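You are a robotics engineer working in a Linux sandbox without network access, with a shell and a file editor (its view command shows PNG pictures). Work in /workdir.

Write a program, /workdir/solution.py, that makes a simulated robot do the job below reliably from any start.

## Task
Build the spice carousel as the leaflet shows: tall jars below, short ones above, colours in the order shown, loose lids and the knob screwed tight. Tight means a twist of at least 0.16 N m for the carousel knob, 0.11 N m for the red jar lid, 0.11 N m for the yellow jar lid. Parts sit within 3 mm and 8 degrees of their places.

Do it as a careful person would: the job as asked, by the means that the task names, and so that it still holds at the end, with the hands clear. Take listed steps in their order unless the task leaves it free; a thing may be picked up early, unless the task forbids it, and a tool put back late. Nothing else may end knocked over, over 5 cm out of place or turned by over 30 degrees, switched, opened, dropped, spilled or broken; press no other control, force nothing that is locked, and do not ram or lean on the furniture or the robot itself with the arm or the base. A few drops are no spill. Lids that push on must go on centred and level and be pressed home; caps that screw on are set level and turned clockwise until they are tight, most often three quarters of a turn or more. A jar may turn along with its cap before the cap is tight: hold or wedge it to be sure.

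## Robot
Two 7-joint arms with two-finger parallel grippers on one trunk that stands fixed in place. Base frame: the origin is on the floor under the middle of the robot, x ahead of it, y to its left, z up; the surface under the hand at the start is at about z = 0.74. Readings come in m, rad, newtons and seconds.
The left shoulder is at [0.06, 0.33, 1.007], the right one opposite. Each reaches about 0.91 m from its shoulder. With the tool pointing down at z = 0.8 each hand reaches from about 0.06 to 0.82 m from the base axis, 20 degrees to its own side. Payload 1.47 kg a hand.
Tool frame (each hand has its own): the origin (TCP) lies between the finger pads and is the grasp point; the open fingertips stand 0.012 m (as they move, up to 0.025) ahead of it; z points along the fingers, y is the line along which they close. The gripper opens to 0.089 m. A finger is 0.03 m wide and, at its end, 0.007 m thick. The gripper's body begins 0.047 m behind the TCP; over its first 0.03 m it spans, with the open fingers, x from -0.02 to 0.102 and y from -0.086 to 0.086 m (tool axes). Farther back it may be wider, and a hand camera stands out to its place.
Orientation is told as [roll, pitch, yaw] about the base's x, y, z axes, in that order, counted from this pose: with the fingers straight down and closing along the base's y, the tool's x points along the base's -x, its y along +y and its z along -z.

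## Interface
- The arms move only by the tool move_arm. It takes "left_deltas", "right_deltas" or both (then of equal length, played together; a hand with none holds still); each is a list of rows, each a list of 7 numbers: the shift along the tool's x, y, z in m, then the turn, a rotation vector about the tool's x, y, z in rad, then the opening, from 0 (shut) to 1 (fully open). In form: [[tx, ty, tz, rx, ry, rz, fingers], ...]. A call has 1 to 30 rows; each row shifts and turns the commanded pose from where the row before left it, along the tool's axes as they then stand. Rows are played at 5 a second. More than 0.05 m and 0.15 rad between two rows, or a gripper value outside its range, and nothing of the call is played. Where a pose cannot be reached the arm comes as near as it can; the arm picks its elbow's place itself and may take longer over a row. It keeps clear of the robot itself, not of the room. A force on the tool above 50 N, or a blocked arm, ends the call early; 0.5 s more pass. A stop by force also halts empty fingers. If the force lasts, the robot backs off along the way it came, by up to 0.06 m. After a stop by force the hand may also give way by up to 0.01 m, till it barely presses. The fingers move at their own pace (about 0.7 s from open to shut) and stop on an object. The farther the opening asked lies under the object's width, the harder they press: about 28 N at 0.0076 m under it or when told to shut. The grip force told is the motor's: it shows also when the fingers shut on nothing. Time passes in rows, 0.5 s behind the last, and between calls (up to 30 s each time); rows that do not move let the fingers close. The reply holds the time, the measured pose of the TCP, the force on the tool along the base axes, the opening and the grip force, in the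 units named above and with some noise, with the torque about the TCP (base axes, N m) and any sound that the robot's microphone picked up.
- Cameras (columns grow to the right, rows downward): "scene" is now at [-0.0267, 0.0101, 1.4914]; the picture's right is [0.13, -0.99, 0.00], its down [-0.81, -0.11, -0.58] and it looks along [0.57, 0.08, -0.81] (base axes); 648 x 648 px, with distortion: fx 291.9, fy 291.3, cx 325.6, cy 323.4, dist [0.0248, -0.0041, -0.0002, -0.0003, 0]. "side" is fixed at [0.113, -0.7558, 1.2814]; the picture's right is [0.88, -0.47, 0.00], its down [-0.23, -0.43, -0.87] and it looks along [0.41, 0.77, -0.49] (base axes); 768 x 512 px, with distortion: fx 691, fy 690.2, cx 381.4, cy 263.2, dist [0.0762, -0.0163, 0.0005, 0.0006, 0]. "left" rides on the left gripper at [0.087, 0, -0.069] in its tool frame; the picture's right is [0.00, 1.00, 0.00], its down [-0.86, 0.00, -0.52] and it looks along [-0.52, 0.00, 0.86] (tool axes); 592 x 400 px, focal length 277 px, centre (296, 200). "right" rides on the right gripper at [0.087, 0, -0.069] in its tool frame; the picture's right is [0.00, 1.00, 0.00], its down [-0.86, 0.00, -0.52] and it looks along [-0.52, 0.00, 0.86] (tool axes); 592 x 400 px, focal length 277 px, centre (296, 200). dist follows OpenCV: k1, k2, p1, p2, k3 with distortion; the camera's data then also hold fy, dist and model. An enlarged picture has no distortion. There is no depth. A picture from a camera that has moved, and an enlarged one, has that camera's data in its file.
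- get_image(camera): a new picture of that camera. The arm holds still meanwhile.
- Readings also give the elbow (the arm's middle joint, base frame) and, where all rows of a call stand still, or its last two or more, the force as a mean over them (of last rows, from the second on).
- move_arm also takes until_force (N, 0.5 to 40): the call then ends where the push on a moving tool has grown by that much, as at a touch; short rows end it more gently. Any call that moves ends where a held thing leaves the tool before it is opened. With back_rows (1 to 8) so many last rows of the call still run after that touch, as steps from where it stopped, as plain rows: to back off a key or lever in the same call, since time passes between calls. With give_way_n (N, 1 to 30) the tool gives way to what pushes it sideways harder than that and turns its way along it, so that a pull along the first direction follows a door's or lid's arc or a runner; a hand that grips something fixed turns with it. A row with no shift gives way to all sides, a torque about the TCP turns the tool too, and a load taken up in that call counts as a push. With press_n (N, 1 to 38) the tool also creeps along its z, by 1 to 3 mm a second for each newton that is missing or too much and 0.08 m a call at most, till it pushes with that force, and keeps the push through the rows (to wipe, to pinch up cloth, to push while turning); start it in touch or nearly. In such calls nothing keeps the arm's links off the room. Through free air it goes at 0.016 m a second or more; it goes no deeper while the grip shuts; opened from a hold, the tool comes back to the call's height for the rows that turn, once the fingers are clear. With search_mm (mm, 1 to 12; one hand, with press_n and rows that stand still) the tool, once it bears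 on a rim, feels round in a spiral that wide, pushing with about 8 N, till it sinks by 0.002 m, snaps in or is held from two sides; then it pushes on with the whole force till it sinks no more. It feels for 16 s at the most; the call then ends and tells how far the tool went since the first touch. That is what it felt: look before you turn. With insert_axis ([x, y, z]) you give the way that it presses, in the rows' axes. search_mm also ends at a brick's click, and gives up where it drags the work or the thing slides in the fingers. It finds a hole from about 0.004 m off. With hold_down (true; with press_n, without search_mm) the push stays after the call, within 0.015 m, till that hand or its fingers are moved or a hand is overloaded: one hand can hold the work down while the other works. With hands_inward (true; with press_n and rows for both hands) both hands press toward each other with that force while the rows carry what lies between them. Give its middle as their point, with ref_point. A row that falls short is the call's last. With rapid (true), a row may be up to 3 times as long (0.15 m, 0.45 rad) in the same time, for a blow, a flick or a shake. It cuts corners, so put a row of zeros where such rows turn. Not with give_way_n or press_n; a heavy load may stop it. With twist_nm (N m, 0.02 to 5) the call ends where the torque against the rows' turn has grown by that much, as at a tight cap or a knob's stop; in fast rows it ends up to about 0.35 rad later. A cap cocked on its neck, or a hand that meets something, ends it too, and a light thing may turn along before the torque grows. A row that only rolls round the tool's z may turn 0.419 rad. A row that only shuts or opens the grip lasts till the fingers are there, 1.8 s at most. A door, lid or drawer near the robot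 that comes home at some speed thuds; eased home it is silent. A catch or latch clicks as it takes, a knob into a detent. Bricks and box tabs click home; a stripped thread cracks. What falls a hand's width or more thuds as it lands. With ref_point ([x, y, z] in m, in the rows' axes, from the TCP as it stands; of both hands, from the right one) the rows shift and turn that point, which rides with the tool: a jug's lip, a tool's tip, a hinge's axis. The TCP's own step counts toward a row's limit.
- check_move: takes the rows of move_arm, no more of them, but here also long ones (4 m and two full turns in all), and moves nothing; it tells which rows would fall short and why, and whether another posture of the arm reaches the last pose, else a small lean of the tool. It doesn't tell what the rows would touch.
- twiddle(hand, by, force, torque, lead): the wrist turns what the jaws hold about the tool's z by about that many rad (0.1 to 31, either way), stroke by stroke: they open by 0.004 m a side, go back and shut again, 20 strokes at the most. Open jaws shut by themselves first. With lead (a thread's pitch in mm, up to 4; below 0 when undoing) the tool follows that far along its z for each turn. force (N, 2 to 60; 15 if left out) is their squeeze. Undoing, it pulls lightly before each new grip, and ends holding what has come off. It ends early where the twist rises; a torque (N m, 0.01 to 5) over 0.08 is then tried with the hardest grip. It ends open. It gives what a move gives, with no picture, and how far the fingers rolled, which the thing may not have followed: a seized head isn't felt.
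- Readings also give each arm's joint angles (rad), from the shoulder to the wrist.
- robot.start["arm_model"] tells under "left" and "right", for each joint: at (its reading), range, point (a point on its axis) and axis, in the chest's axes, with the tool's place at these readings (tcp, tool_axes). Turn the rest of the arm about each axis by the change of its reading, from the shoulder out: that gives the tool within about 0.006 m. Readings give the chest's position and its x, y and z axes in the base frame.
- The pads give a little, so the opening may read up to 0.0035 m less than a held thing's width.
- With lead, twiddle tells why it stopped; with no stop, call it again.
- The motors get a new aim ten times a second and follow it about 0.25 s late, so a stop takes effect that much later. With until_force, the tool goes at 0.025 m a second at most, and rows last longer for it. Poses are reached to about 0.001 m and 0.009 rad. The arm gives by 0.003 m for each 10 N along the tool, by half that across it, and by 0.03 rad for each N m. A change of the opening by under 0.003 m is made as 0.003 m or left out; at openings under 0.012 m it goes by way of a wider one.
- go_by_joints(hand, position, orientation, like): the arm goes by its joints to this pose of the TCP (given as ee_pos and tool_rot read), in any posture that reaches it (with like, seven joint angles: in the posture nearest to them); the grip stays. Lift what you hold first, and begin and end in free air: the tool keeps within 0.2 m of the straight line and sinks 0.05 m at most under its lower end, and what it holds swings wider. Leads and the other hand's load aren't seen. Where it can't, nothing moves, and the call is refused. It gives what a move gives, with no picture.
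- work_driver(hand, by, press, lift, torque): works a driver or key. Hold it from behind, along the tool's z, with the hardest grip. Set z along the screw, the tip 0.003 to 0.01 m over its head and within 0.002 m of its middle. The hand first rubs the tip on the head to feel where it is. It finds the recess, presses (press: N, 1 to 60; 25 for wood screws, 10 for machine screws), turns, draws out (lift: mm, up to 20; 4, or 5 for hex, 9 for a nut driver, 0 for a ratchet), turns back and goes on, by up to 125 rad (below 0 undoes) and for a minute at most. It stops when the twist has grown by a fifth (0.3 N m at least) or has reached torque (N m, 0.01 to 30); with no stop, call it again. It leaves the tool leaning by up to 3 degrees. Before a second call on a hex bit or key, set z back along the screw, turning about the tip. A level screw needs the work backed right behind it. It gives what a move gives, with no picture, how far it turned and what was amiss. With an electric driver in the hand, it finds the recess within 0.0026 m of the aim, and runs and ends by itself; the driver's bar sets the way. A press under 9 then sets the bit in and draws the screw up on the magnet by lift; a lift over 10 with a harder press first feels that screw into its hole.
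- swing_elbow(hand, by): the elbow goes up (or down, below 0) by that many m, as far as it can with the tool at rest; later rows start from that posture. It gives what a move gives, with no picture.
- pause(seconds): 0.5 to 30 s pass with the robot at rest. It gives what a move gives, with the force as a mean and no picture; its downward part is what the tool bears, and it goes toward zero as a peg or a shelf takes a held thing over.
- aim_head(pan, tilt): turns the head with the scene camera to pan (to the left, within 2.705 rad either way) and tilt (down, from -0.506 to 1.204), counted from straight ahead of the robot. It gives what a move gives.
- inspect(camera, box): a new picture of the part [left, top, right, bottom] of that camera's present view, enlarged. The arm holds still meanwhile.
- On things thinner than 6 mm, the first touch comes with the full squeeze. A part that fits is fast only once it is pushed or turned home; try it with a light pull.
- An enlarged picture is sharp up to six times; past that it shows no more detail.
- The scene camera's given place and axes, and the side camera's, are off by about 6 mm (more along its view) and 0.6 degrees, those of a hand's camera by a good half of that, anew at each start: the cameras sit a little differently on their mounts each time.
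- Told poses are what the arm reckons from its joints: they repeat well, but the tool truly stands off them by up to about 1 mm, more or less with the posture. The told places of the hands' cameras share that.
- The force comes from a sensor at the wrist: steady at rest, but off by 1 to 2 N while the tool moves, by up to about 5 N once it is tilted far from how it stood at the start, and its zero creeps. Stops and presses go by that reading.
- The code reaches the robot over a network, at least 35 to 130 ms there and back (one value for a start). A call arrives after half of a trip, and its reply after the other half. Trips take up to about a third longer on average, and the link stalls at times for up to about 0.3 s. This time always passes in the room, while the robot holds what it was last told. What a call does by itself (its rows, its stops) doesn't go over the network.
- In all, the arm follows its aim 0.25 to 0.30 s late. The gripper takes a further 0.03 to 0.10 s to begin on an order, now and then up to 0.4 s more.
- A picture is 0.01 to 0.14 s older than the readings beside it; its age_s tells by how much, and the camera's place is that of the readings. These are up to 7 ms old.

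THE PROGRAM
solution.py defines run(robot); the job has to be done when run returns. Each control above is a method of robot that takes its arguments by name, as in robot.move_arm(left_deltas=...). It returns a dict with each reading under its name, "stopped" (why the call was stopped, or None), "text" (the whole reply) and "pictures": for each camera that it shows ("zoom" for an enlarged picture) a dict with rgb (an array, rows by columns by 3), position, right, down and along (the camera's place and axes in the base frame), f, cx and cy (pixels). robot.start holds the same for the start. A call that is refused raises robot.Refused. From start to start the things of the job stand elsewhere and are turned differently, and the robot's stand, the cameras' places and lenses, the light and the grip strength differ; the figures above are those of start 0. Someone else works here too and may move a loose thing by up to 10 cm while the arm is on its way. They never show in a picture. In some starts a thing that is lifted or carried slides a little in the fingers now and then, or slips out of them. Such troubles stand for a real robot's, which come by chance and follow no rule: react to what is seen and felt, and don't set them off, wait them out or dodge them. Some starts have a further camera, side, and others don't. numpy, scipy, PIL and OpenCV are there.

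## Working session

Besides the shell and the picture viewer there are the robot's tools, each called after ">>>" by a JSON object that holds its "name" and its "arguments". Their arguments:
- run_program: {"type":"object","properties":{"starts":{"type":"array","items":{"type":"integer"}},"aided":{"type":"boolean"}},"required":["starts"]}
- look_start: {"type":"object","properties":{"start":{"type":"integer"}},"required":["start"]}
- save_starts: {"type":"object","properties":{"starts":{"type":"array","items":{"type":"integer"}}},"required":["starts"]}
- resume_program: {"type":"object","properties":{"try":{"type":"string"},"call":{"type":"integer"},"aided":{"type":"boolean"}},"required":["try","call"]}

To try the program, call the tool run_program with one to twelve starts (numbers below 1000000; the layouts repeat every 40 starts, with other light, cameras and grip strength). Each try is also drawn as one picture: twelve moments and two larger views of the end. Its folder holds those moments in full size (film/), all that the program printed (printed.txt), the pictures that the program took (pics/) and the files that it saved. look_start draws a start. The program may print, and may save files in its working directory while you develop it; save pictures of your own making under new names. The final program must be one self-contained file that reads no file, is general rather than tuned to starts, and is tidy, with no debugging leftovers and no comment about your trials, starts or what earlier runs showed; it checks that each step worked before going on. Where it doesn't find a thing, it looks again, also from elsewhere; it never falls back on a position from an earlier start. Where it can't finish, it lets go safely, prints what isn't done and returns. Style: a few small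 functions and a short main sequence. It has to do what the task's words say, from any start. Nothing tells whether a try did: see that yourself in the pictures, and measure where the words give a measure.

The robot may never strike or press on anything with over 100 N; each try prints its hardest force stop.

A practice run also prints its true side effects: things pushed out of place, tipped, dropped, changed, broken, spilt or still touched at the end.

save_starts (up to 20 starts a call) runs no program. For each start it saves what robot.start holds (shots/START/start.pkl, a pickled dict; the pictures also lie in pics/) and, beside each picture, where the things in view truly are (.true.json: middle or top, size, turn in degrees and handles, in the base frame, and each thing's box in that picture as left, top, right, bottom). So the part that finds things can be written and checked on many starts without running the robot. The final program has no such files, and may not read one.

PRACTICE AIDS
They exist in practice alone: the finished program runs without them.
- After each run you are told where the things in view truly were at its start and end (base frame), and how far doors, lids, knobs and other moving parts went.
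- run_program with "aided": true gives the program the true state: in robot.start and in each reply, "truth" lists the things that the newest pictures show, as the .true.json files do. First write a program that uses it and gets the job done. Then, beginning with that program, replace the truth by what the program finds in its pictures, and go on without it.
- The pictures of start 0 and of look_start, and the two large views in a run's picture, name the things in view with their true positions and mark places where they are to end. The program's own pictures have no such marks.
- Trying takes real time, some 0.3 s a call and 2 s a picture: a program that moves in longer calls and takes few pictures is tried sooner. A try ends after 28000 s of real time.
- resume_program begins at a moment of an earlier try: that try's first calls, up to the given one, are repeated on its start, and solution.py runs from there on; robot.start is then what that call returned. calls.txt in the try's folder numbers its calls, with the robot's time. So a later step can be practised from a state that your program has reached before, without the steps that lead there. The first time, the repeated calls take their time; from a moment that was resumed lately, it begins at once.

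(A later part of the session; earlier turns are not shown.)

View /workdir/dev/a.png

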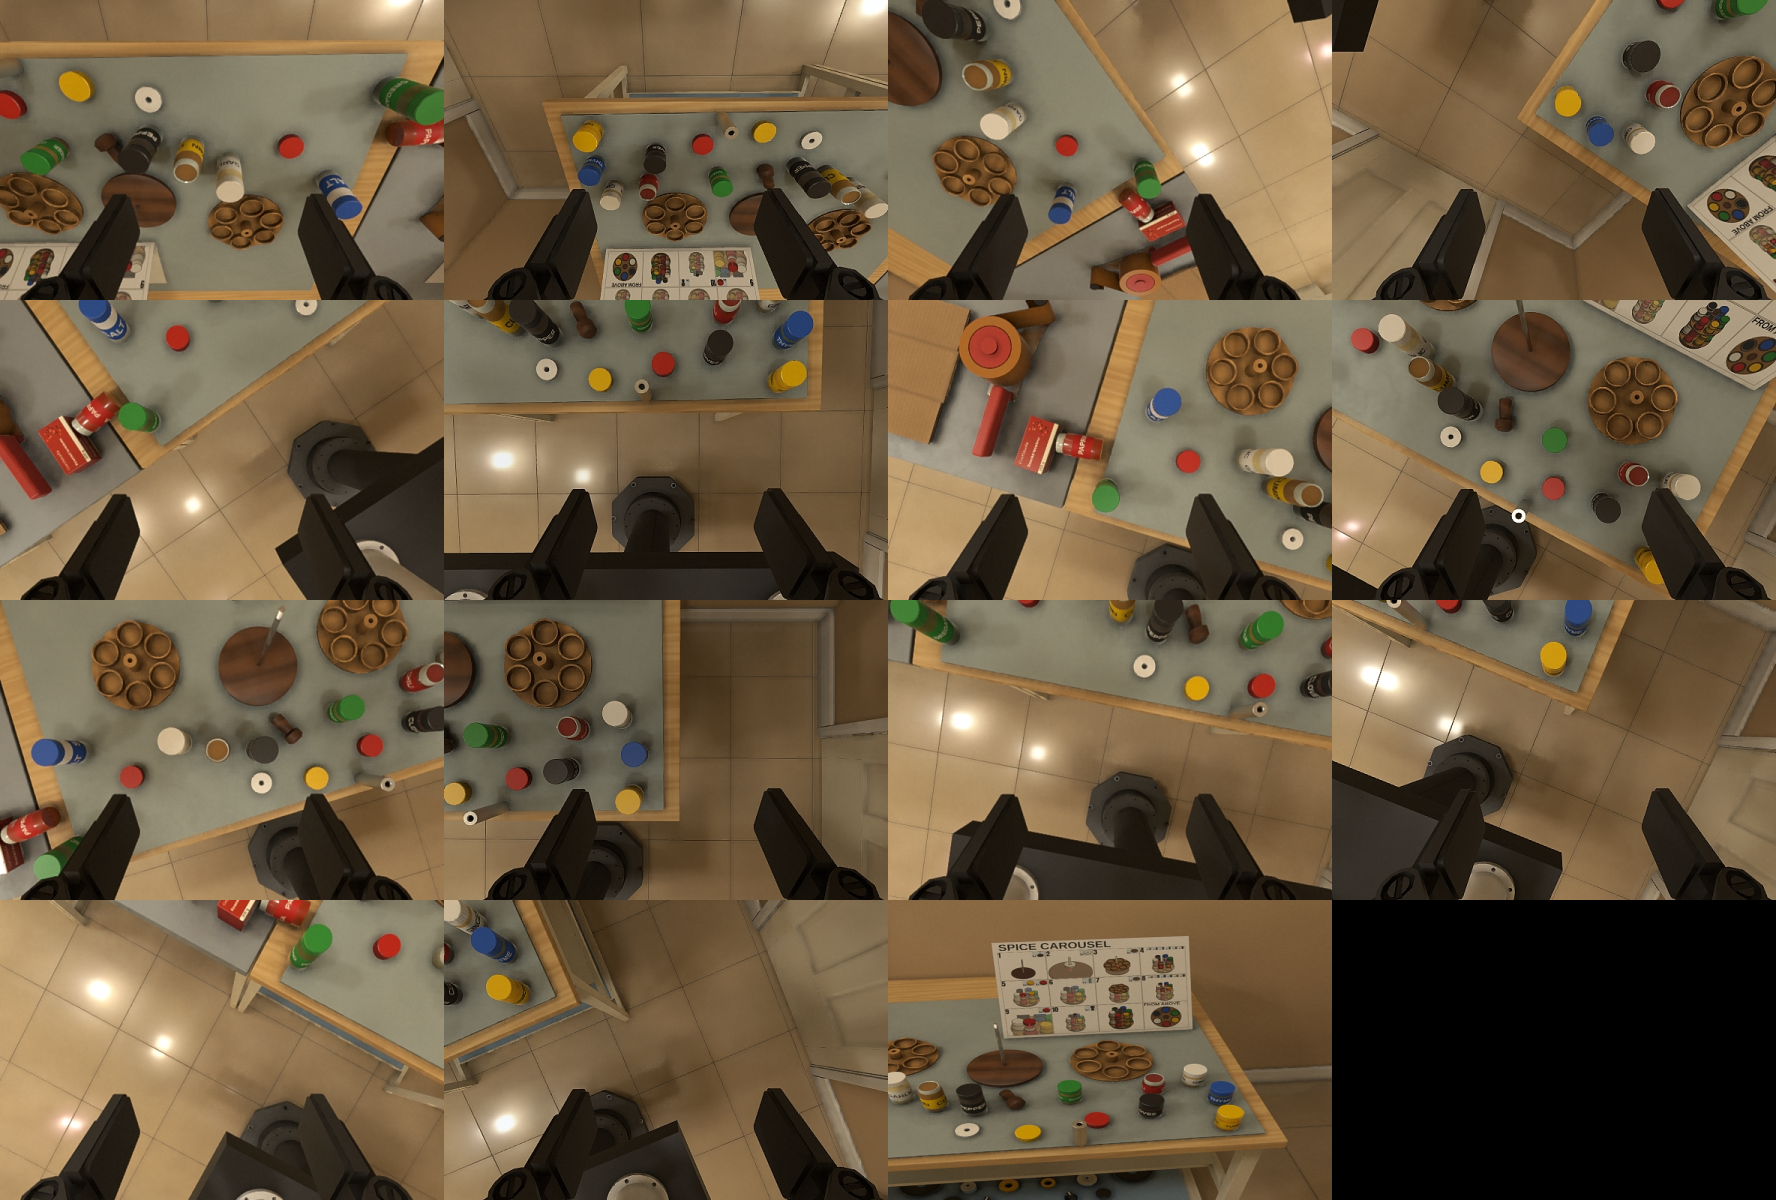

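```bash
cd /workdir; ls; ls dev; cat dev/base.py; cat dev/e10.py
```

```text
dev
pics
runs
shots
solution.py
start0
a.png
b.png
ba.py
base.py
e1.py
e10.py
e2.py
e3.py
e4.py
e5.py
e6.py
e7.py
e8.py
e9.py
ef.py
hm.py
last.sh
m0.png
m1.png
m2.png
m3.png
mont.py
s1.py
t.py
x0.npy
import numpy as np, cv2, pickle, time
from scipy.spatial.transform import Rotation as Rot
R0 = np.diag([-1., 1., -1.])
def rot(v): return Rot.from_rotvec(v).as_matrix()
def tool(yaw, tilt=0.):
    """fingers lean forward (towards heading yaw) by tilt, camera on the low side"""
    return rot([0,0,yaw]) @ rot([0,-tilt,0]) @ R0
class Arm:
    def __init__(s, bot, name):
        s.bot, s.name = bot, name
        s.grip = min(1., bot.last.get(name+"_opening",0.0888)/0.0888)
    @property
    def p(s): return np.array(s.bot.last[s.name+'_ee_pos'])
    @property
    def R(s): return Rot.from_euler('xyz', s.bot.last[s.name+'_tool_rot']).as_matrix() @ R0
    @property
    def F(s): return np.array(s.bot.last[s.name+'_ft_force'])
    @property
    def T(s): return np.array(s.bot.last[s.name+'_torque'])
    @property
    def gap(s): return s.bot.last[s.name+'_opening']
    def rows(s, p, R, step=0.04, turn=0.14, p0=None, R0_=None):
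        p0 = s.p if p0 is None else p0; Ra = s.R if R0_ is None else R0_
        w = Rot.from_matrix(Ra.T @ R).as_rotvec()
        n = max(1, int(np.ceil(max(np.linalg.norm(p-p0)/step, np.linalg.norm(w)/turn))))
        return [list(map(float,[*((Ra @ rot(w*i/n)).T @ (p-p0)/n), *(w/n), s.grip])) for i in range(n)]
    def play(s, rows, **kw):
        for i in range(0, len(rows), 30):
            r = s.bot.call('move_arm', **{s.name+'_deltas': rows[i:i+30]}, **kw)
            if r['stopped']: break
        return r
    def go(s, p=None, R=None, step=0.04, turn=0.14, **kw):
        p = s.p if p is None else np.array(p, float); R = s.R if R is None else R
        return s.play(s.rows(p, R, step, turn), **kw)
    def open(s, w):
        s.grip = float(np.clip(w/0.0888,0,1))
        return s.play([[0,0,0,0,0,0,s.grip]])
    def show(s, tag=''):
        r=s.bot.last
        print(tag, s.name, 'p',s.p, 'rot',r[s.name+'_tool_rot'], 'F',s.F, 'T',s.T, 'gap',s.gap, 'gf', r[s.name+'_grasp_force'], 'stop:', r.get('stopped'), extra(r))
def extra(r):
    return [l for l in r['text'].split('\n') if not l.startswith(('clock','left_','right_','chest','head pan','left joints','right joints'))]
class Bot:
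    def __init__(s, robot):
        s.robot = robot; s.last = dict(robot.start); s.shots=[]
        s.left, s.right = Arm(s,'left'), Arm(s,'right')
    def call(s, name, **kw):
        r = getattr(s.robot, name)(**kw); s.last.update(r); return r
    def look(s, cam, box=None):
        r = s.robot.get_image(camera=cam) if box is None else s.robot.inspect(camera=cam, box=[int(v) for v in box])
        pic = r['pictures']['zoom' if box is not None else cam]
        s.truth = r.get('truth')
        s.shots.append(dict(pic, cam=cam, box=box, state={k:v for k,v in s.last.items() if k not in('pictures','arm_model','text','truth')}, truth=s.truth))
        return pic
def project(pic, P):
    d = np.asarray(P) - pic['position']
    z = d @ pic['along']
    return np.stack([pic['cx'] + pic['f']*(d @ pic['right'])/z, pic['cy'] + pic['f']*(d @ pic['down'])/z], -1)
def att(yaw, tilt=0.):
    """camera stands towards azimuth yaw; fingers lean that way by tilt (camera up) or away (<0)"""
    return rot([0,0,yaw]) @ rot([0,-tilt,0]) @ np.diag([1.,-1.,-1.])
DOWN=np.diag([1.,-1.,-1.])
def swing_twist(R):
    z=R[:,2]; ax=np.cross([0,0,-1.],z); n=np.linalg.norm(ax)
    sw=ax*(np.arctan2(n,-z[2])/max(n,1e-9)); x=rot(-sw)@R[:,0]
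    return sw,np.arctan2(x[1],x[0])
def near(a,ref): return ref+(a-ref+np.pi)%(2*np.pi)-np.pi
def azim(A,p): return np.arctan2(p[1]-(0.33 if A.name=='left' else -0.33),p[0]-0.06)
def path_to(A,p,R,n=None,step=0.04,turn=0.13):
    p0=A.p; p=np.array(p,float); s0,y0=swing_twist(A.R); s1,y1=swing_twist(R)
    y0=near(y0,azim(A,p0)+A.bot.last[A.name+'_joint angles'][6]*(1 if A.name=='left' else -1)); y1=near(y1,azim(A,p))
    if n is None: n=max(1,int(np.ceil(max(np.linalg.norm(p-p0)/step,np.hypot(y1-y0,np.linalg.norm(s1-s0))/turn))))
    rows=[]; Rp=A.R; pp=p0
    for i in range(1,n+1):
        Q=rot(s0+(s1-s0)*i/n)@rot([0,0,y0+(y1-y0)*i/n])@DOWN; q=p0+(p-p0)*i/n
        rows.append(list(map(float,[*(Rp.T@(q-pp)),*Rot.from_matrix(Rp.T@Q).as_rotvec(),A.grip]))); Rp,pp=Q,q
    return rows
def path_rows(A,p,yaw,tilt,n=None): return path_to(A,p,att(yaw,tilt),n)
def fly(A,p,yaw,tilt,**kw): return A.play(path_rows(A,p,yaw,tilt),**kw)
CAM=np.array([0.0867,0,-0.0688]); CAMR=rot([0,-0.5435,0])@rot([0,0,np.pi/2])
def aim(A,P,dist,yaw,tilt):
    R=att(yaw,tilt); c=np.array(P)-R@CAMR@np.array([0,-0.15,1])*dist
    p=c-R@CAM
    r=fly(A,p,yaw,tilt); 
    if extra(r) or r['stopped']: print(P,yaw,tilt,r['stopped'],extra(r))
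    A.bot.call('pause',seconds=0.5)
def zoom(A,P,d):
    c=A.p+A.R@CAM; Rc=A.R@CAMR; q=Rc.T@(np.array(P)-c); u=np.array([296,200])+277*q[:2]/q[2]; s=max(277*d/q[2],34)
    u=np.clip(u,[s*1.48,s],[592-s*1.48,400-s])
    return A.bot.look(A.name,[u[0]-s*1.48,u[1]-s,u[0]+s*1.48,u[1]+s])
def save(b,name):
    for s in b.shots: s['rgb']=cv2.imencode('.png',s['rgb'])[1]
    pickle.dump(b.shots,open(name,'wb'))
def begin(robot):
    np.set_printoptions(suppress=True,linewidth=170,precision=4)
    b=Bot(robot); L,Rr=b.left,b.right
    L.yaw,L.tilt=-np.pi,0; Rr.yaw,Rr.tilt=np.pi,0
    def both(pl,yl,pr,yr,t,n):
        r=b.call('move_arm',left_deltas=path_rows(L,pl,yl,t,n),right_deltas=path_rows(Rr,pr,yr,t,n))
        if extra(r) or r['stopped']: print(r['stopped'],extra(r))
    both([0.42,0.3,1.06],-2.6,[0.42,-0.3,1.06],2.6,0,10)
    both([0.40,0.55,1.1],0.35,[0.45,-0.25,1.05],0.2,0.5,28)
    return b,L,Rr
def tipz(g): return -0.030+np.sqrt(0.0547**2-(g/2-0.0094)**2)
def put(A,P,R,g,step=0.04,turn=0.13,**kw):
    """bring tool point g to P"""
    r=A.play(path_to(A,np.array(P)-R@g,R,step=step,turn=turn),**kw)
    if extra(r): print('   !',[e[:110] for e in extra(r)])
    return r
def at(A,g): return A.p+A.R@g
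def tell(A,g,tag): print(f"{tag}: t={A.bot.last['clock']} P={(at(A,g)*1000).round(1)} F={A.F} T={A.T} gap={A.gap} gf={A.bot.last[A.name+'_grasp_force']}")
def side(b,P,d=0.12):
    s=SIDE; u=project(s,P); k=s['f']*d/((np.array(P)-s['position'])@s['along'])
    u=np.clip(u,[k*1.5,k],[768-k*1.5,512-k])
    b.look('side',[u[0]-k*1.5,u[1]-k,u[0]+k*1.5,u[1]+k])
SIDE=dict(position=np.array([0.113,-0.7558,1.2814]),right=np.array([0.8834,-0.4686,0]),down=np.array([-0.2305,-0.4345,-0.8707]),along=np.array([0.408,0.7692,-0.4919]),f=691,cx=381,cy=263)
Z=np.array([0,0,1.])
def truth(b,name):
    b.look('scene'); print([(t['name'],t['centre'],t['yaw'],t['tilt']) for t in b.truth if name in t['name']])
def cont(robot):
    np.set_printoptions(suppress=True,linewidth=170,precision=4)
    b=Bot(robot); 
    if 'left_ee_pos' not in b.last: b.call('pause',seconds=0.5)
    return b,b.left,b.right
def run(robot):
    np.set_printoptions(suppress=True,linewidth=170,precision=4)
    b=Bot(robot); L,Rr=b.left,b.right
    def both(pl,yl,pr,yr,t):
        n=max(len(path_rows(L,pl,yl,t)),len(path_rows(Rr,pr,yr,t)))
        r=b.call('move_arm',left_deltas=path_rows(L,pl,yl,t,n),right_deltas=path_rows(Rr,pr,yr,t,n))
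        if extra(r) or r['stopped']: print(r['stopped'],extra(r))
        b.call('pause',seconds=0.5); b.look('left'); b.look('right')
    b.look('left'); b.look('right')
    both([0.52,0.36,1.06],-2.2,[0.52,-0.3,1.06],2.2,0.1)
    both([0.40,0.45,1.05],-0.6,[0.38,-0.08,1.05],0.0,0.5)
    both([0.58,0.52,1.05],0.3,[0.60,-0.06,1.05],0.5,0.55)
    both([0.60,0.22,1.05],-0.3,[0.58,-0.36,1.05],0.0,0.55)
    both([0.38,0.18,1.05],0.2,[0.38,-0.36,1.05],0.4,0.45)
    both([0.30,0.55,1.05],0.5,[0.30,-0.5,1.05],-0.4,0.5)
    b.call('aim_head',pan=-0.1,tilt=0.7)
    b.look('scene',[200,200,470,470])
    save(b,'survey.pkl')
```

```bash
cd /workdir; cat dev/hm.py; cat dev/ef.py; cat dev/ba.py; cat dev/mont.py; cat dev/last.sh
```

```text
from base import *
def boxes(g):
    h,t=g/2,tipz(g)
    return np.array([[-.015,.015,h,h+.007,t-.038,t],[-.009,.009,h,h+.013,t-.038,t-.008],[-.014,.014,h-.002,h+.019,-.047,t-.038],
     [-.007,.007,h,h+.033,-.047,-.028],[-.007,.007,-1,.055+.35*g,-.07,-.038],[-.025,.029,-1,.051,-.085,-.047],[-.037,.037,-1,.052,-.22,-.085],
     [-.056,0,-1,.017,-.119,-.082],[.075,.112,-1,.013,-.096,-.062],[.035,.08,-1,.007,-.125,-.082],[-.06,.06,-1,.06,-.3,-.2]])
def dist(p,R,g,pts):
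    q=(pts-p)@R; q[:,1]=abs(q[:,1]); B=boxes(g)
    d=np.maximum(B[:,None,0::2]-q,q-B[:,None,1::2])
    return (np.linalg.norm(np.maximum(d,0),axis=2)+np.minimum(d.max(2),0)).min()
def skin(g):
    out=[]
    for b in boxes(g):
        b=b.copy(); b[2]=max(b[2],0)
        G=np.stack(np.meshgrid(*[np.linspace(b[i],b[i+1],2+int((b[i+1]-b[i])/0.012)) for i in (0,2,4)]),-1).reshape(-1,3)
        G=G[(np.isclose(G,b[0::2])|np.isclose(G,b[1::2])).sum(1)>=2]; out+=[G,G*[1,-1,1]]
    return np.vstack(out)
def cyl(c,r,z0,z1):
    a=np.linspace(0,2*np.pi,int(r*800)+4); return np.array([[c[0]+r*np.cos(t),c[1]+r*np.sin(t),z] for t in a for z in np.linspace(z0,z1,2+int((z1-z0)/0.008))])
def reach(side,p,R):
    S=np.array([.06,.33*side,1.007]); w=p-.2467*R[:,2]-S; ax=w@R[:,2]; lat=np.sqrt(w@w-ax*ax)
    return .649-np.hypot(ax,lat-.076)
def lean(head,tilt,up): return att(head,tilt) if up else att(head+np.pi,-tilt)
from ba import *
np.set_printoptions(suppress=True,linewidth=170,precision=3)
class V:
    def __init__(s,shot,x=np.zeros(6),use_tool=False):
        s.shot=shot; s.img=cv2.GaussianBlur(shot['rgb'].astype(np.float32),(0,0),0.7)
        s.f=shot['f']; s.c=np.array([shot['cx'],shot['cy']])-0.5
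        st=shot['state']; c=shot['cam']
        s.tp=np.array(st[c+'_ee_pos']); s.tR=Rot.from_euler('xyz',st[c+'_tool_rot']).as_matrix()@R0
        s.p0,s.R0=(s.tp+s.tR@CAM,s.tR@CAMR) if use_tool else (shot['position'],axes(shot))
        s.set(x)
    def set(s,x): s.p=s.p0+s.R0@x[:3]; s.R=s.R0@rot(x[3:6])
    def proj(s,P):
        q=(P-s.p)@s.R; return s.c+s.f*q[...,:2]/q[...,2:]
    def ray(s,u): return np.append((np.array(u)-s.c)/s.f,1)@s.R.T
    def plane(s,u,z): d=s.ray(u); return s.p+d*(z-s.p[2])/d[2]
    def edges(s,P,T,k,sign=None):
        u=s.proj(P); t=s.proj(P+1e-4*T)-u; n=t[:,::-1]*[1,-1]/np.linalg.norm(t,axis=1)[:,None]
        o=np.arange(-k-1,k+1.01,0.5); m=(u[:,None]+o[None,:,None]*n[:,None]).astype(np.float32)
        I=cv2.remap(s.img,m[...,0],m[...,1],cv2.INTER_CUBIC,borderMode=cv2.BORDER_REPLICATE)
        D=I[:,2:]-I[:,:-2]; g=np.linalg.norm(D,axis=2); o=o[1:-1]
        if sign is not None: g=np.where(sign[:,None]==0,g,np.maximum(sign[:,None]*D.sum(2)/1.7,0))
        pk=(g[:,1:-1]>=g[:,2:])&(g[:,1:-1]>g[:,:-2])
        i=np.argmax(pk*g[:,1:-1]*np.exp(-0.5*(o[1:-1]/k*1.5)**2),axis=1)+1; r=np.arange(len(u))
        a,b,c=g[r,i-1],g[r,i],g[r,i+1]
        d=o[i]+0.25*(a-c)/np.minimum(a-2*b+c,-1e-6)
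        w=pk[r,i-1]*np.minimum(b/15,1)*((u>2)&(u<[590,398])).all(1)
        return u+np.clip(d,-k,k)[:,None]*n,n,w
def circle(c,r,n=36,sg=0,a0=0):
    a=a0+np.arange(n)*2*np.pi/n; e=np.c_[np.cos(a),np.sin(a),0*a]
    return np.array(c)+r*e, np.c_[-e[:,1],e[:,0],0*a],sg+0*a
def cat(L): return np.vstack([l[0] for l in L]),np.vstack([l[1] for l in L]),np.concatenate([l[2] for l in L])
def fit(views,model,x,ks,prior=None,cam=True,per=False):
    for k in ks:
        E=[]
        for i,v in enumerate(views):
            if cam: v.set(x[:6])
            m=model(x,v,i); E.append(v.edges(m[0],m[1],k,m[2] if len(m)>2 else None))
        def res(x):
            out=[]
            for i,(v,(t,n,w)) in enumerate(zip(views,E)):
                if cam: v.set(x[:6])
                out.append(((v.proj(model(x,v,i)[0])-t)*n).sum(1)*w)
            return np.concatenate(out+([prior(x)] if prior else []))
        r=least_squares(res,x,loss='cauchy',f_scale=max(k/4,0.3),x_scale=0.001,max_nfev=8); x=r.x
    w=np.concatenate([e[2] for e in E]); print('med res',np.median(abs(r.fun[:len(w)][w>0.5])).round(3),'n',(w>0.5).sum(),len(w))
    return x
def draw(v,P,sc=1,col=(0,255,0),im=None):
    if im is None: im=cv2.resize(v.shot['rgb'][...,::-1],None,fx=sc,fy=sc,interpolation=cv2.INTER_CUBIC)
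    for u in (v.proj(P)+0.5)*sc:
        if 0<=u[0]<im.shape[1] and 0<=u[1]<im.shape[0]: im[int(u[1]),int(u[0])]=col
    return im
import sys; sys.path.insert(0,'/workdir/dev')
from base import *
from scipy.optimize import least_squares
import itertools
def load(f):
    S=pickle.load(open(f,'rb'))
    for s in S:
        if s['rgb'].ndim<3: s['rgb']=cv2.imdecode(s['rgb'],1)
    return S
def axes(s): 
    u,_,vt=np.linalg.svd(np.column_stack([s['right'],s['down'],s['along']])); return u@vt
def calibrate(S, verbose=True):
    sift=cv2.SIFT_create(contrastThreshold=0.02,enable_precise_upscale=True)
    F=[]
    for s in S:
        k,d=sift.detectAndCompute(cv2.cvtColor(s['rgb'],cv2.COLOR_RGB2GRAY),None)
        u=np.array([q.pt for q in k])+OFF
        F.append((np.c_[(u-[s['cx'],s['cy']])/s['f'],np.ones(len(u))],d))
    def pose(i,x):
        s=S[i]; c=x[:6] if s['cam']=='left' else x[6:]; A=axes(s)
        return s['position']+A@c[:3], A@rot(c[3:])
    def epi(i,j,a,b,x):
        pi,Ri=pose(i,x); pj,Rj=pose(j,x); u=a@Ri.T; v=b@Rj.T; t=pj-pi
        n1=np.cross(t,u); n2=np.cross(t,v)
        return 277*(n1*v).sum(1)/np.sqrt(((n1@Rj)[:,:2]**2).sum(1)+((n2@Ri)[:,:2]**2).sum(1))
    M=[]
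    for i,j in itertools.combinations(range(len(S)),2):
        if np.linalg.norm(S[i]['position']-S[j]['position'])<0.02: continue
        m=[a for a,b in cv2.BFMatcher().knnMatch(F[i][1],F[j][1],k=2) if a.distance<0.75*b.distance]
        if not m: continue
        a=F[i][0][[q.queryIdx for q in m]]; b=F[j][0][[q.trainIdx for q in m]]
        ok=(abs(epi(i,j,a,b,np.zeros(12)))<12)&(np.linalg.norm(a-b,axis=1)>0.03)
        if ok.sum()>4: M.append((i,j,a[ok],b[ok]))
    x=np.zeros(12)
    for sc in (3,1,0.4):
        r=least_squares(lambda x:np.concatenate([epi(*m,x) for m in M]+[x/0.02]),x,loss='cauchy',f_scale=sc,x_scale=0.01); x=r.x
    if verbose:
        cov=np.linalg.inv(r.jac.T@r.jac)*0.3**2
        print('n',len(r.fun),'med',np.median(abs(r.fun)).round(3),'\n',(x*1000).round(1),'\n',(np.sqrt(np.diag(cov))*1000).round(2))
        print([(m[0],m[1],len(m[2]),round(float(np.median(epi(*m,x))),2)) for m in M])
    return x
OFF=0.5
if __name__=='__main__':
    for st in (0,3,13,24):
        S=[s for s in load(f'/workdir/runs/007_start{st}/survey.pkl') if s['box'] is None]
        calibrate(S)
from ba import *
S=load(sys.argv[1])
ims=[cv2.resize(s['rgb'][...,::-1],(444,300),interpolation=cv2.INTER_AREA) for s in S]
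while len(ims)%4: ims.append(ims[0]*0)
cv2.imwrite('a.png',np.vstack([np.hstack(ims[i:i+4]) for i in range(0,len(ims),4)]))
#!/bin/bash
# montage of the zoom pictures of the newest run
d=${1:-$(ls -d /workdir/runs/* | tail -1)}
python3 - $d <<'PY'
import sys,glob,cv2,numpy as np
f=sorted(glob.glob(sys.argv[1]+'/pics/*zoom.png'))[-12:]
ims=[cv2.resize(cv2.imread(p),(510,340),interpolation=cv2.INTER_AREA) for p in f]
for im,p in zip(ims,f): cv2.putText(im,p.split('/')[-1][:3],(5,20),0,0.6,(0,255,0),2)
while len(ims)%3: ims.append(ims[0]*0)
cv2.imwrite('/workdir/dev/a.png',np.vstack([np.hstack(ims[i:i+3]) for i in range(0,len(ims),3)]))
PY
```

```bash
cd /workdir; cat dev/e7.py; echo ------; cat dev/e8.py; echo ------; cat dev/e9.py; echo -----; cat shots/0/pics/*scene*.true.json | head -50; ls shots/0/pics
```

```text
def yw(b,name):
    b.look('scene'); t=[t for t in b.truth if name in t['name']]
    return (t[0]['centre'],t[0]['yaw'],t[0]['tilt']) if t else None
def run(robot):
    b,A,B=cont(robot); jar=np.array([0.566,0.074,0.861]); g=np.array([0,0,tipz(0.043)-0.008])
    def turn(a,n,**kw): return A.play([[0,0,0,0,0,a/n,A.grip]]*n+[[0,0,0,0,0,0,A.grip]]*4,**kw)
    def st(tag): print(f"{tag} z={at(A,g)[2]*1000:.1f} yaw={np.degrees(swing_twist(A.R)[1]):.1f} F={A.F} T={A.T} TB={B.T} FB={B.F} gap={A.gap}",yw(b,'cumin'),[e[:150] for e in extra(b.last)])
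    put(A,jar,att(0.55,0),g); st('0')
    RB=att(0.3+np.pi,-0.9); gB=np.array([0,0,tipz(0.042)-0.008]); P=np.array([*jar[:2],0.810]); B.grip=0.06/0.0888
    put(B,[0.4,-0.2,1.0],att(0.3+np.pi-0.5,-0.5),gB); print(b.last['right_joint angles'])
    put(B,P-0.1*RB[:,2]+0.05*Z,RB,gB); print(b.last['right_joint angles'],b.last['right_elbow']); tell(B,gB,'B')
    for d in (0.06,0.03,0.015,0,0): put(B,P-d*RB[:,2],RB,gB); tell(B,gB,'B')
    side(b,jar,0.15); B.open(0.02); tell(B,gB,'grip'); side(b,jar,0.08); A.open(0.03); st('grip')
    for i in range(16): turn(0.07,1); st('t')
    side(b,jar,0.08)
------
def tr(b,*names):
    b.look('scene'); print('    ',[(t['name'][-6:],t['centre'],t['yaw'],t['tilt']) for t in b.truth if any(n in t['name'] for n in names)])
def swing(A,c,a,n,dz=0,**kw):
    rows=[]; p,R=A.p,A.R; Q=rot([0,0,a/n])
    for i in range(n):
        q=c+Q@(p-c)+Z*dz/n; rows.append(list(map(float,[*(R.T@(q-p)),*(R.T@Z*a/n),A.grip]))); p,R=q,Q@R
    return A.play(rows,**kw)
def run(robot):
    b,A,B=cont(robot); rod=np.array([0.624,0.0885,0.917])
    # turn carousel by the paprika jar
    g=np.array([0.005,0,tipz(0.042)-0.010]); P=np.array([0.582,0.131,0.843]); R=att(-0.8,0.4); A.grip=0.05/0.0888
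    put(A,P+0.1*Z,R,g); put(A,P+0.03*Z,R,g); put(A,P,R,g); A.open(0.02); tell(A,g,'grip')
    for i in range(2): swing(A,rod,0.5,8); tell(A,g,'swung'); tr(b,'tray','foot')
    A.open(0.05); put(A,at(A,g)+0.13*Z,A.R,g); tr(b,'tray','foot','paprika')
    fly(A,[0.35,0.5,1.1],0.3,0.4)
    A,B=B,A
    R=att(0.4,0.66); g=np.array([-0.012,0,tipz(0.023)-0.003]); A.grip=0.04/0.0888
    P=np.array([0.489,-0.171,0.806]); put(A,P+0.15*Z,R,g); put(A,P+0.03*Z,R,g); put(A,P,R,g); A.open(0); tell(A,g,'sleeve')
    put(A,P+0.2*Z,R,g); R=att(0.6,0.66); put(A,rod+0.09*Z,R,g); put(A,rod+0.066*Z,R,g); put(A,rod+0.066*Z,R,g); A.bot.look('right'); side(b,rod,0.1)
    for i in range(2): put(A,[*rod[:2],0.861],R,g,until_force=8); tell(A,g,'down')
    side(b,rod,0.1); A.open(0.034); put(A,rod+0.06*Z,R,g); tr(b,'sleeve','foot')
    P=np.array([0.637,-0.126,0.764]); R=att(0.4,0.66); A.grip=0.04/0.0888
    put(A,P+0.22*Z,R,g); put(A,P+0.03*Z,R,g); put(A,P,R,g); A.open(0); tell(A,g,'hub')
    put(A,P+0.2*Z,R,g); R=att(0.6,0.66); put(A,rod+0.04*Z,R,g); put(A,rod+0.024*Z,R,g); put(A,rod+0.024*Z,R,g); A.bot.look('right')
    for i in range(2): put(A,[*rod[:2],0.889],R,g,until_force=8); tell(A,g,'down')
    tr(b,'tray','sleeve','foot'); swing(A,rod,-0.6,6); tr(b,'tray','sleeve','foot')
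    A.open(0.04); put(A,rod+0.08*Z,A.R,g); fly(A,[0.35,-0.35,1.1],-0.3,0.4); side(b,rod,0.1)
    A,B=B,A
    # knob
    P=np.array([0.4938,0.055,0.7625]); g=np.array([0,0,tipz(0.033)-0.012]); R=att(np.pi/2,-0.68); A.grip=0.05/0.0888
    put(A,P+0.25*Z,R,g); put(A,P+0.04*Z,R,g); put(A,P+0.004*Z,R,g,until_force=6); A.open(0.0); tell(A,g,'knob'); side(b,P,0.1)
    put(A,P+0.25*Z,R,g); R=att(-0.4,0.785); put(A,[0.5,0.12,1.0],R,g); b.call('pause',seconds=0.5); side(b,at(A,g),0.08); A.bot.look('left'); B.bot.look('right')
    put(A,rod+0.06*Z,R,g); put(A,rod+0.06*Z,R,g); side(b,rod,0.06);A.bot.look('left')
------
def tr(b,*names):
    b.look('scene'); print('    ',[(t['name'][-6:],t['centre'],t['yaw'],t['tilt']) for t in b.truth if any(n in t['name'] for n in names)])
def swing(A,c,a,n,dz=0,**kw):
    rows=[]; p,R=A.p,A.R; Q=rot([0,0,a/n])
    for i in range(n):
        q=c+Q@(p-c)+Z*dz/n; rows.append(list(map(float,[*(R.T@(q-p)),*(R.T@Z*a/n),A.grip]))); p,R=q,Q@R
    return A.play(rows,**kw)
def run(robot):
    b,A,B=cont(robot); rod=np.array([0.624,0.0885,0.917]); g=np.array([0,0,tipz(0.033)-0.010]); A.grip=0.044/0.0888
    def st(tag): print(f"{tag} P={(at(A,g)*1000).round(1)} yaw={np.degrees(swing_twist(A.R)[1]):.1f} F={A.F} T={A.T} gap={A.gap}",[e[:120] for e in extra(b.last)])
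    P=np.array([*rod[:2],0.959])
    for k in range(16):
        put(A,P,att(0.4,0.785),g); put(A,P,att(0.4,0.785),g); A.open(0)
        swing(A,rod,-1.6,16,dz=-0.0005,twist_nm=0.25); s=b.last['stopped']; A.play([[0,0,0,0,0,0,A.grip]]*3); st('t'); print(s); tr(b,'knob')
        if s:
            for i in range(6): swing(A,rod,-0.05,1); A.play([[0,0,0,0,0,0,A.grip]]*3); st('t'); tr(b,'knob','foot')
        A.open(0.044)
        if s: break
    put(A,at(A,g)+0.05*Z,A.R,g); side(b,rod,0.06); tr(b,'knob','foot','tray')
-----
{"time_s": 0.0, "things": [{"name": "carousel foot", "centre": [0.624, 0.089, 0.831], "size": [0.15, 0.15, 0.171], "yaw": -89.0, "tilt": 0, "foot_top_z": [0.746, 0.917], "box": [308, 253, 353, 310]}, {"name": "glide ring", "centre": [0.493, 0.097, 0.75], "size": [0.04, 0.04, 0.008], "yaw": -4.0, "tilt": 0, "foot_top_z": [0.746, 0.754], "box": [316, 318, 329, 329]}, {"name": "spacer sleeve", "centre": [0.489, -0.17, 0.781], "size": [0.023, 0.023, 0.07], "yaw": -43.0, "tilt": 0, "foot_top_z": [0.746, 0.816], "box": [404, 318, 418, 337]}, {"name": "carousel tray", "centre": [0.725, 0.326, 0.761], "size": [0.17, 0.17, 0.03], "yaw": 62.0, "tilt": 0, "foot_top_z": [0.746, 0.776], "box": [246, 255, 293, 284]}, {"name": "paprika jar", "centre": [0.449, 0.333, 0.787], "size": [0.042, 0.042, 0.082], "yaw": 84.0, "tilt": 0, "foot_top_z": [0.746, 0.828], "box": [232, 307, 252, 331]}, {"name": "cumin jar", "centre": [0.566, 0.226, 0.787], "size": [0.042, 0.042, 0.082], "yaw": -80.0, "tilt": 0, "foot_top_z": [0.746, 0.828], "box": [278, 281, 293, 307]}, {"name": "oregano jar", "centre": [0.576, 0.486, 0.788], "size": [0.043, 0.043, 0.084], "yaw": -152.0, "tilt": 0, "foot_top_z": [0.746, 0.83], "box": [198, 270, 219, 297]}, {"name": "salt jar", "centre": [0.429, 0.483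, 0.788], "size": [0.043, 0.043, 0.084], "yaw": -24.0, "tilt": 0, "foot_top_z": [0.746, 0.83], "box": [178, 305, 204, 333]}, {"name": "pepper jar", "centre": [0.374, 0.3, 0.788], "size": [0.043, 0.043, 0.084], "yaw": -123.0, "tilt": 0, "foot_top_z": [0.746, 0.83], "box": [234, 327, 255, 355]}, {"name": "garlic jar", "centre": [0.362, 0.399, 0.788], "size": [0.043, 0.043, 0.084], "yaw": -132.0, "tilt": 0, "foot_top_z": [0.746, 0.83], "box": [198, 327, 223, 355]}, {"name": "carousel tray", "centre": [0.637, -0.126, 0.761], "size": [0.17, 0.17, 0.03], "yaw": -89.0, "tilt": 0, "foot_top_z": [0.746, 0.776], "box": [369, 276, 420, 316]}, {"name": "chili jar", "centre": [0.579, -0.289, 0.772], "size": [0.042, 0.042, 0.052], "yaw": -140.0, "tilt": 0, "foot_top_z": [0.746, 0.798], "box": [439, 300, 457, 320]}, {"name": "turmeric jar", "centre": [0.387, -0.243, 0.773], "size": [0.043, 0.043, 0.054], "yaw": -52.0, "tilt": 0, "foot_top_z": [0.746, 0.8], "box": [428, 350, 449, 373]}, {"name": "coriander jar", "centre": [0.495, -0.033, 0.773], "size": [0.043, 0.043, 0.054], "yaw": -116.0, "tilt": 0, "foot_top_z": [0.746, 0.8], "box": [357, 311, 373, 333]}, {"name": "thyme jar", "centre": [0.488, -0.268, 0.773], "size": [0.043, 0.043, 0.054], "yaw": -148.0, "tilt": 0, "foot_top_z": [0.746, 0.8], "box": [434, 322, 455, 344]}, {"name": "cloves jar", "centre": [0.417, -0.154, 0.773], "size": [0.043, 0.043, 0.054], "yaw": 133.0, "tilt": 0, "foot_top_z": [0.746, 0.8], "box": [396, 338, 416, 360]}]}000_left.json
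000_left.png
000_left.true.json
000_right.json
000_right.png
000_right.true.json
000_scene.json
000_scene.png
000_scene.true.json
000_side.json
000_side.png
000_side.true.json
```

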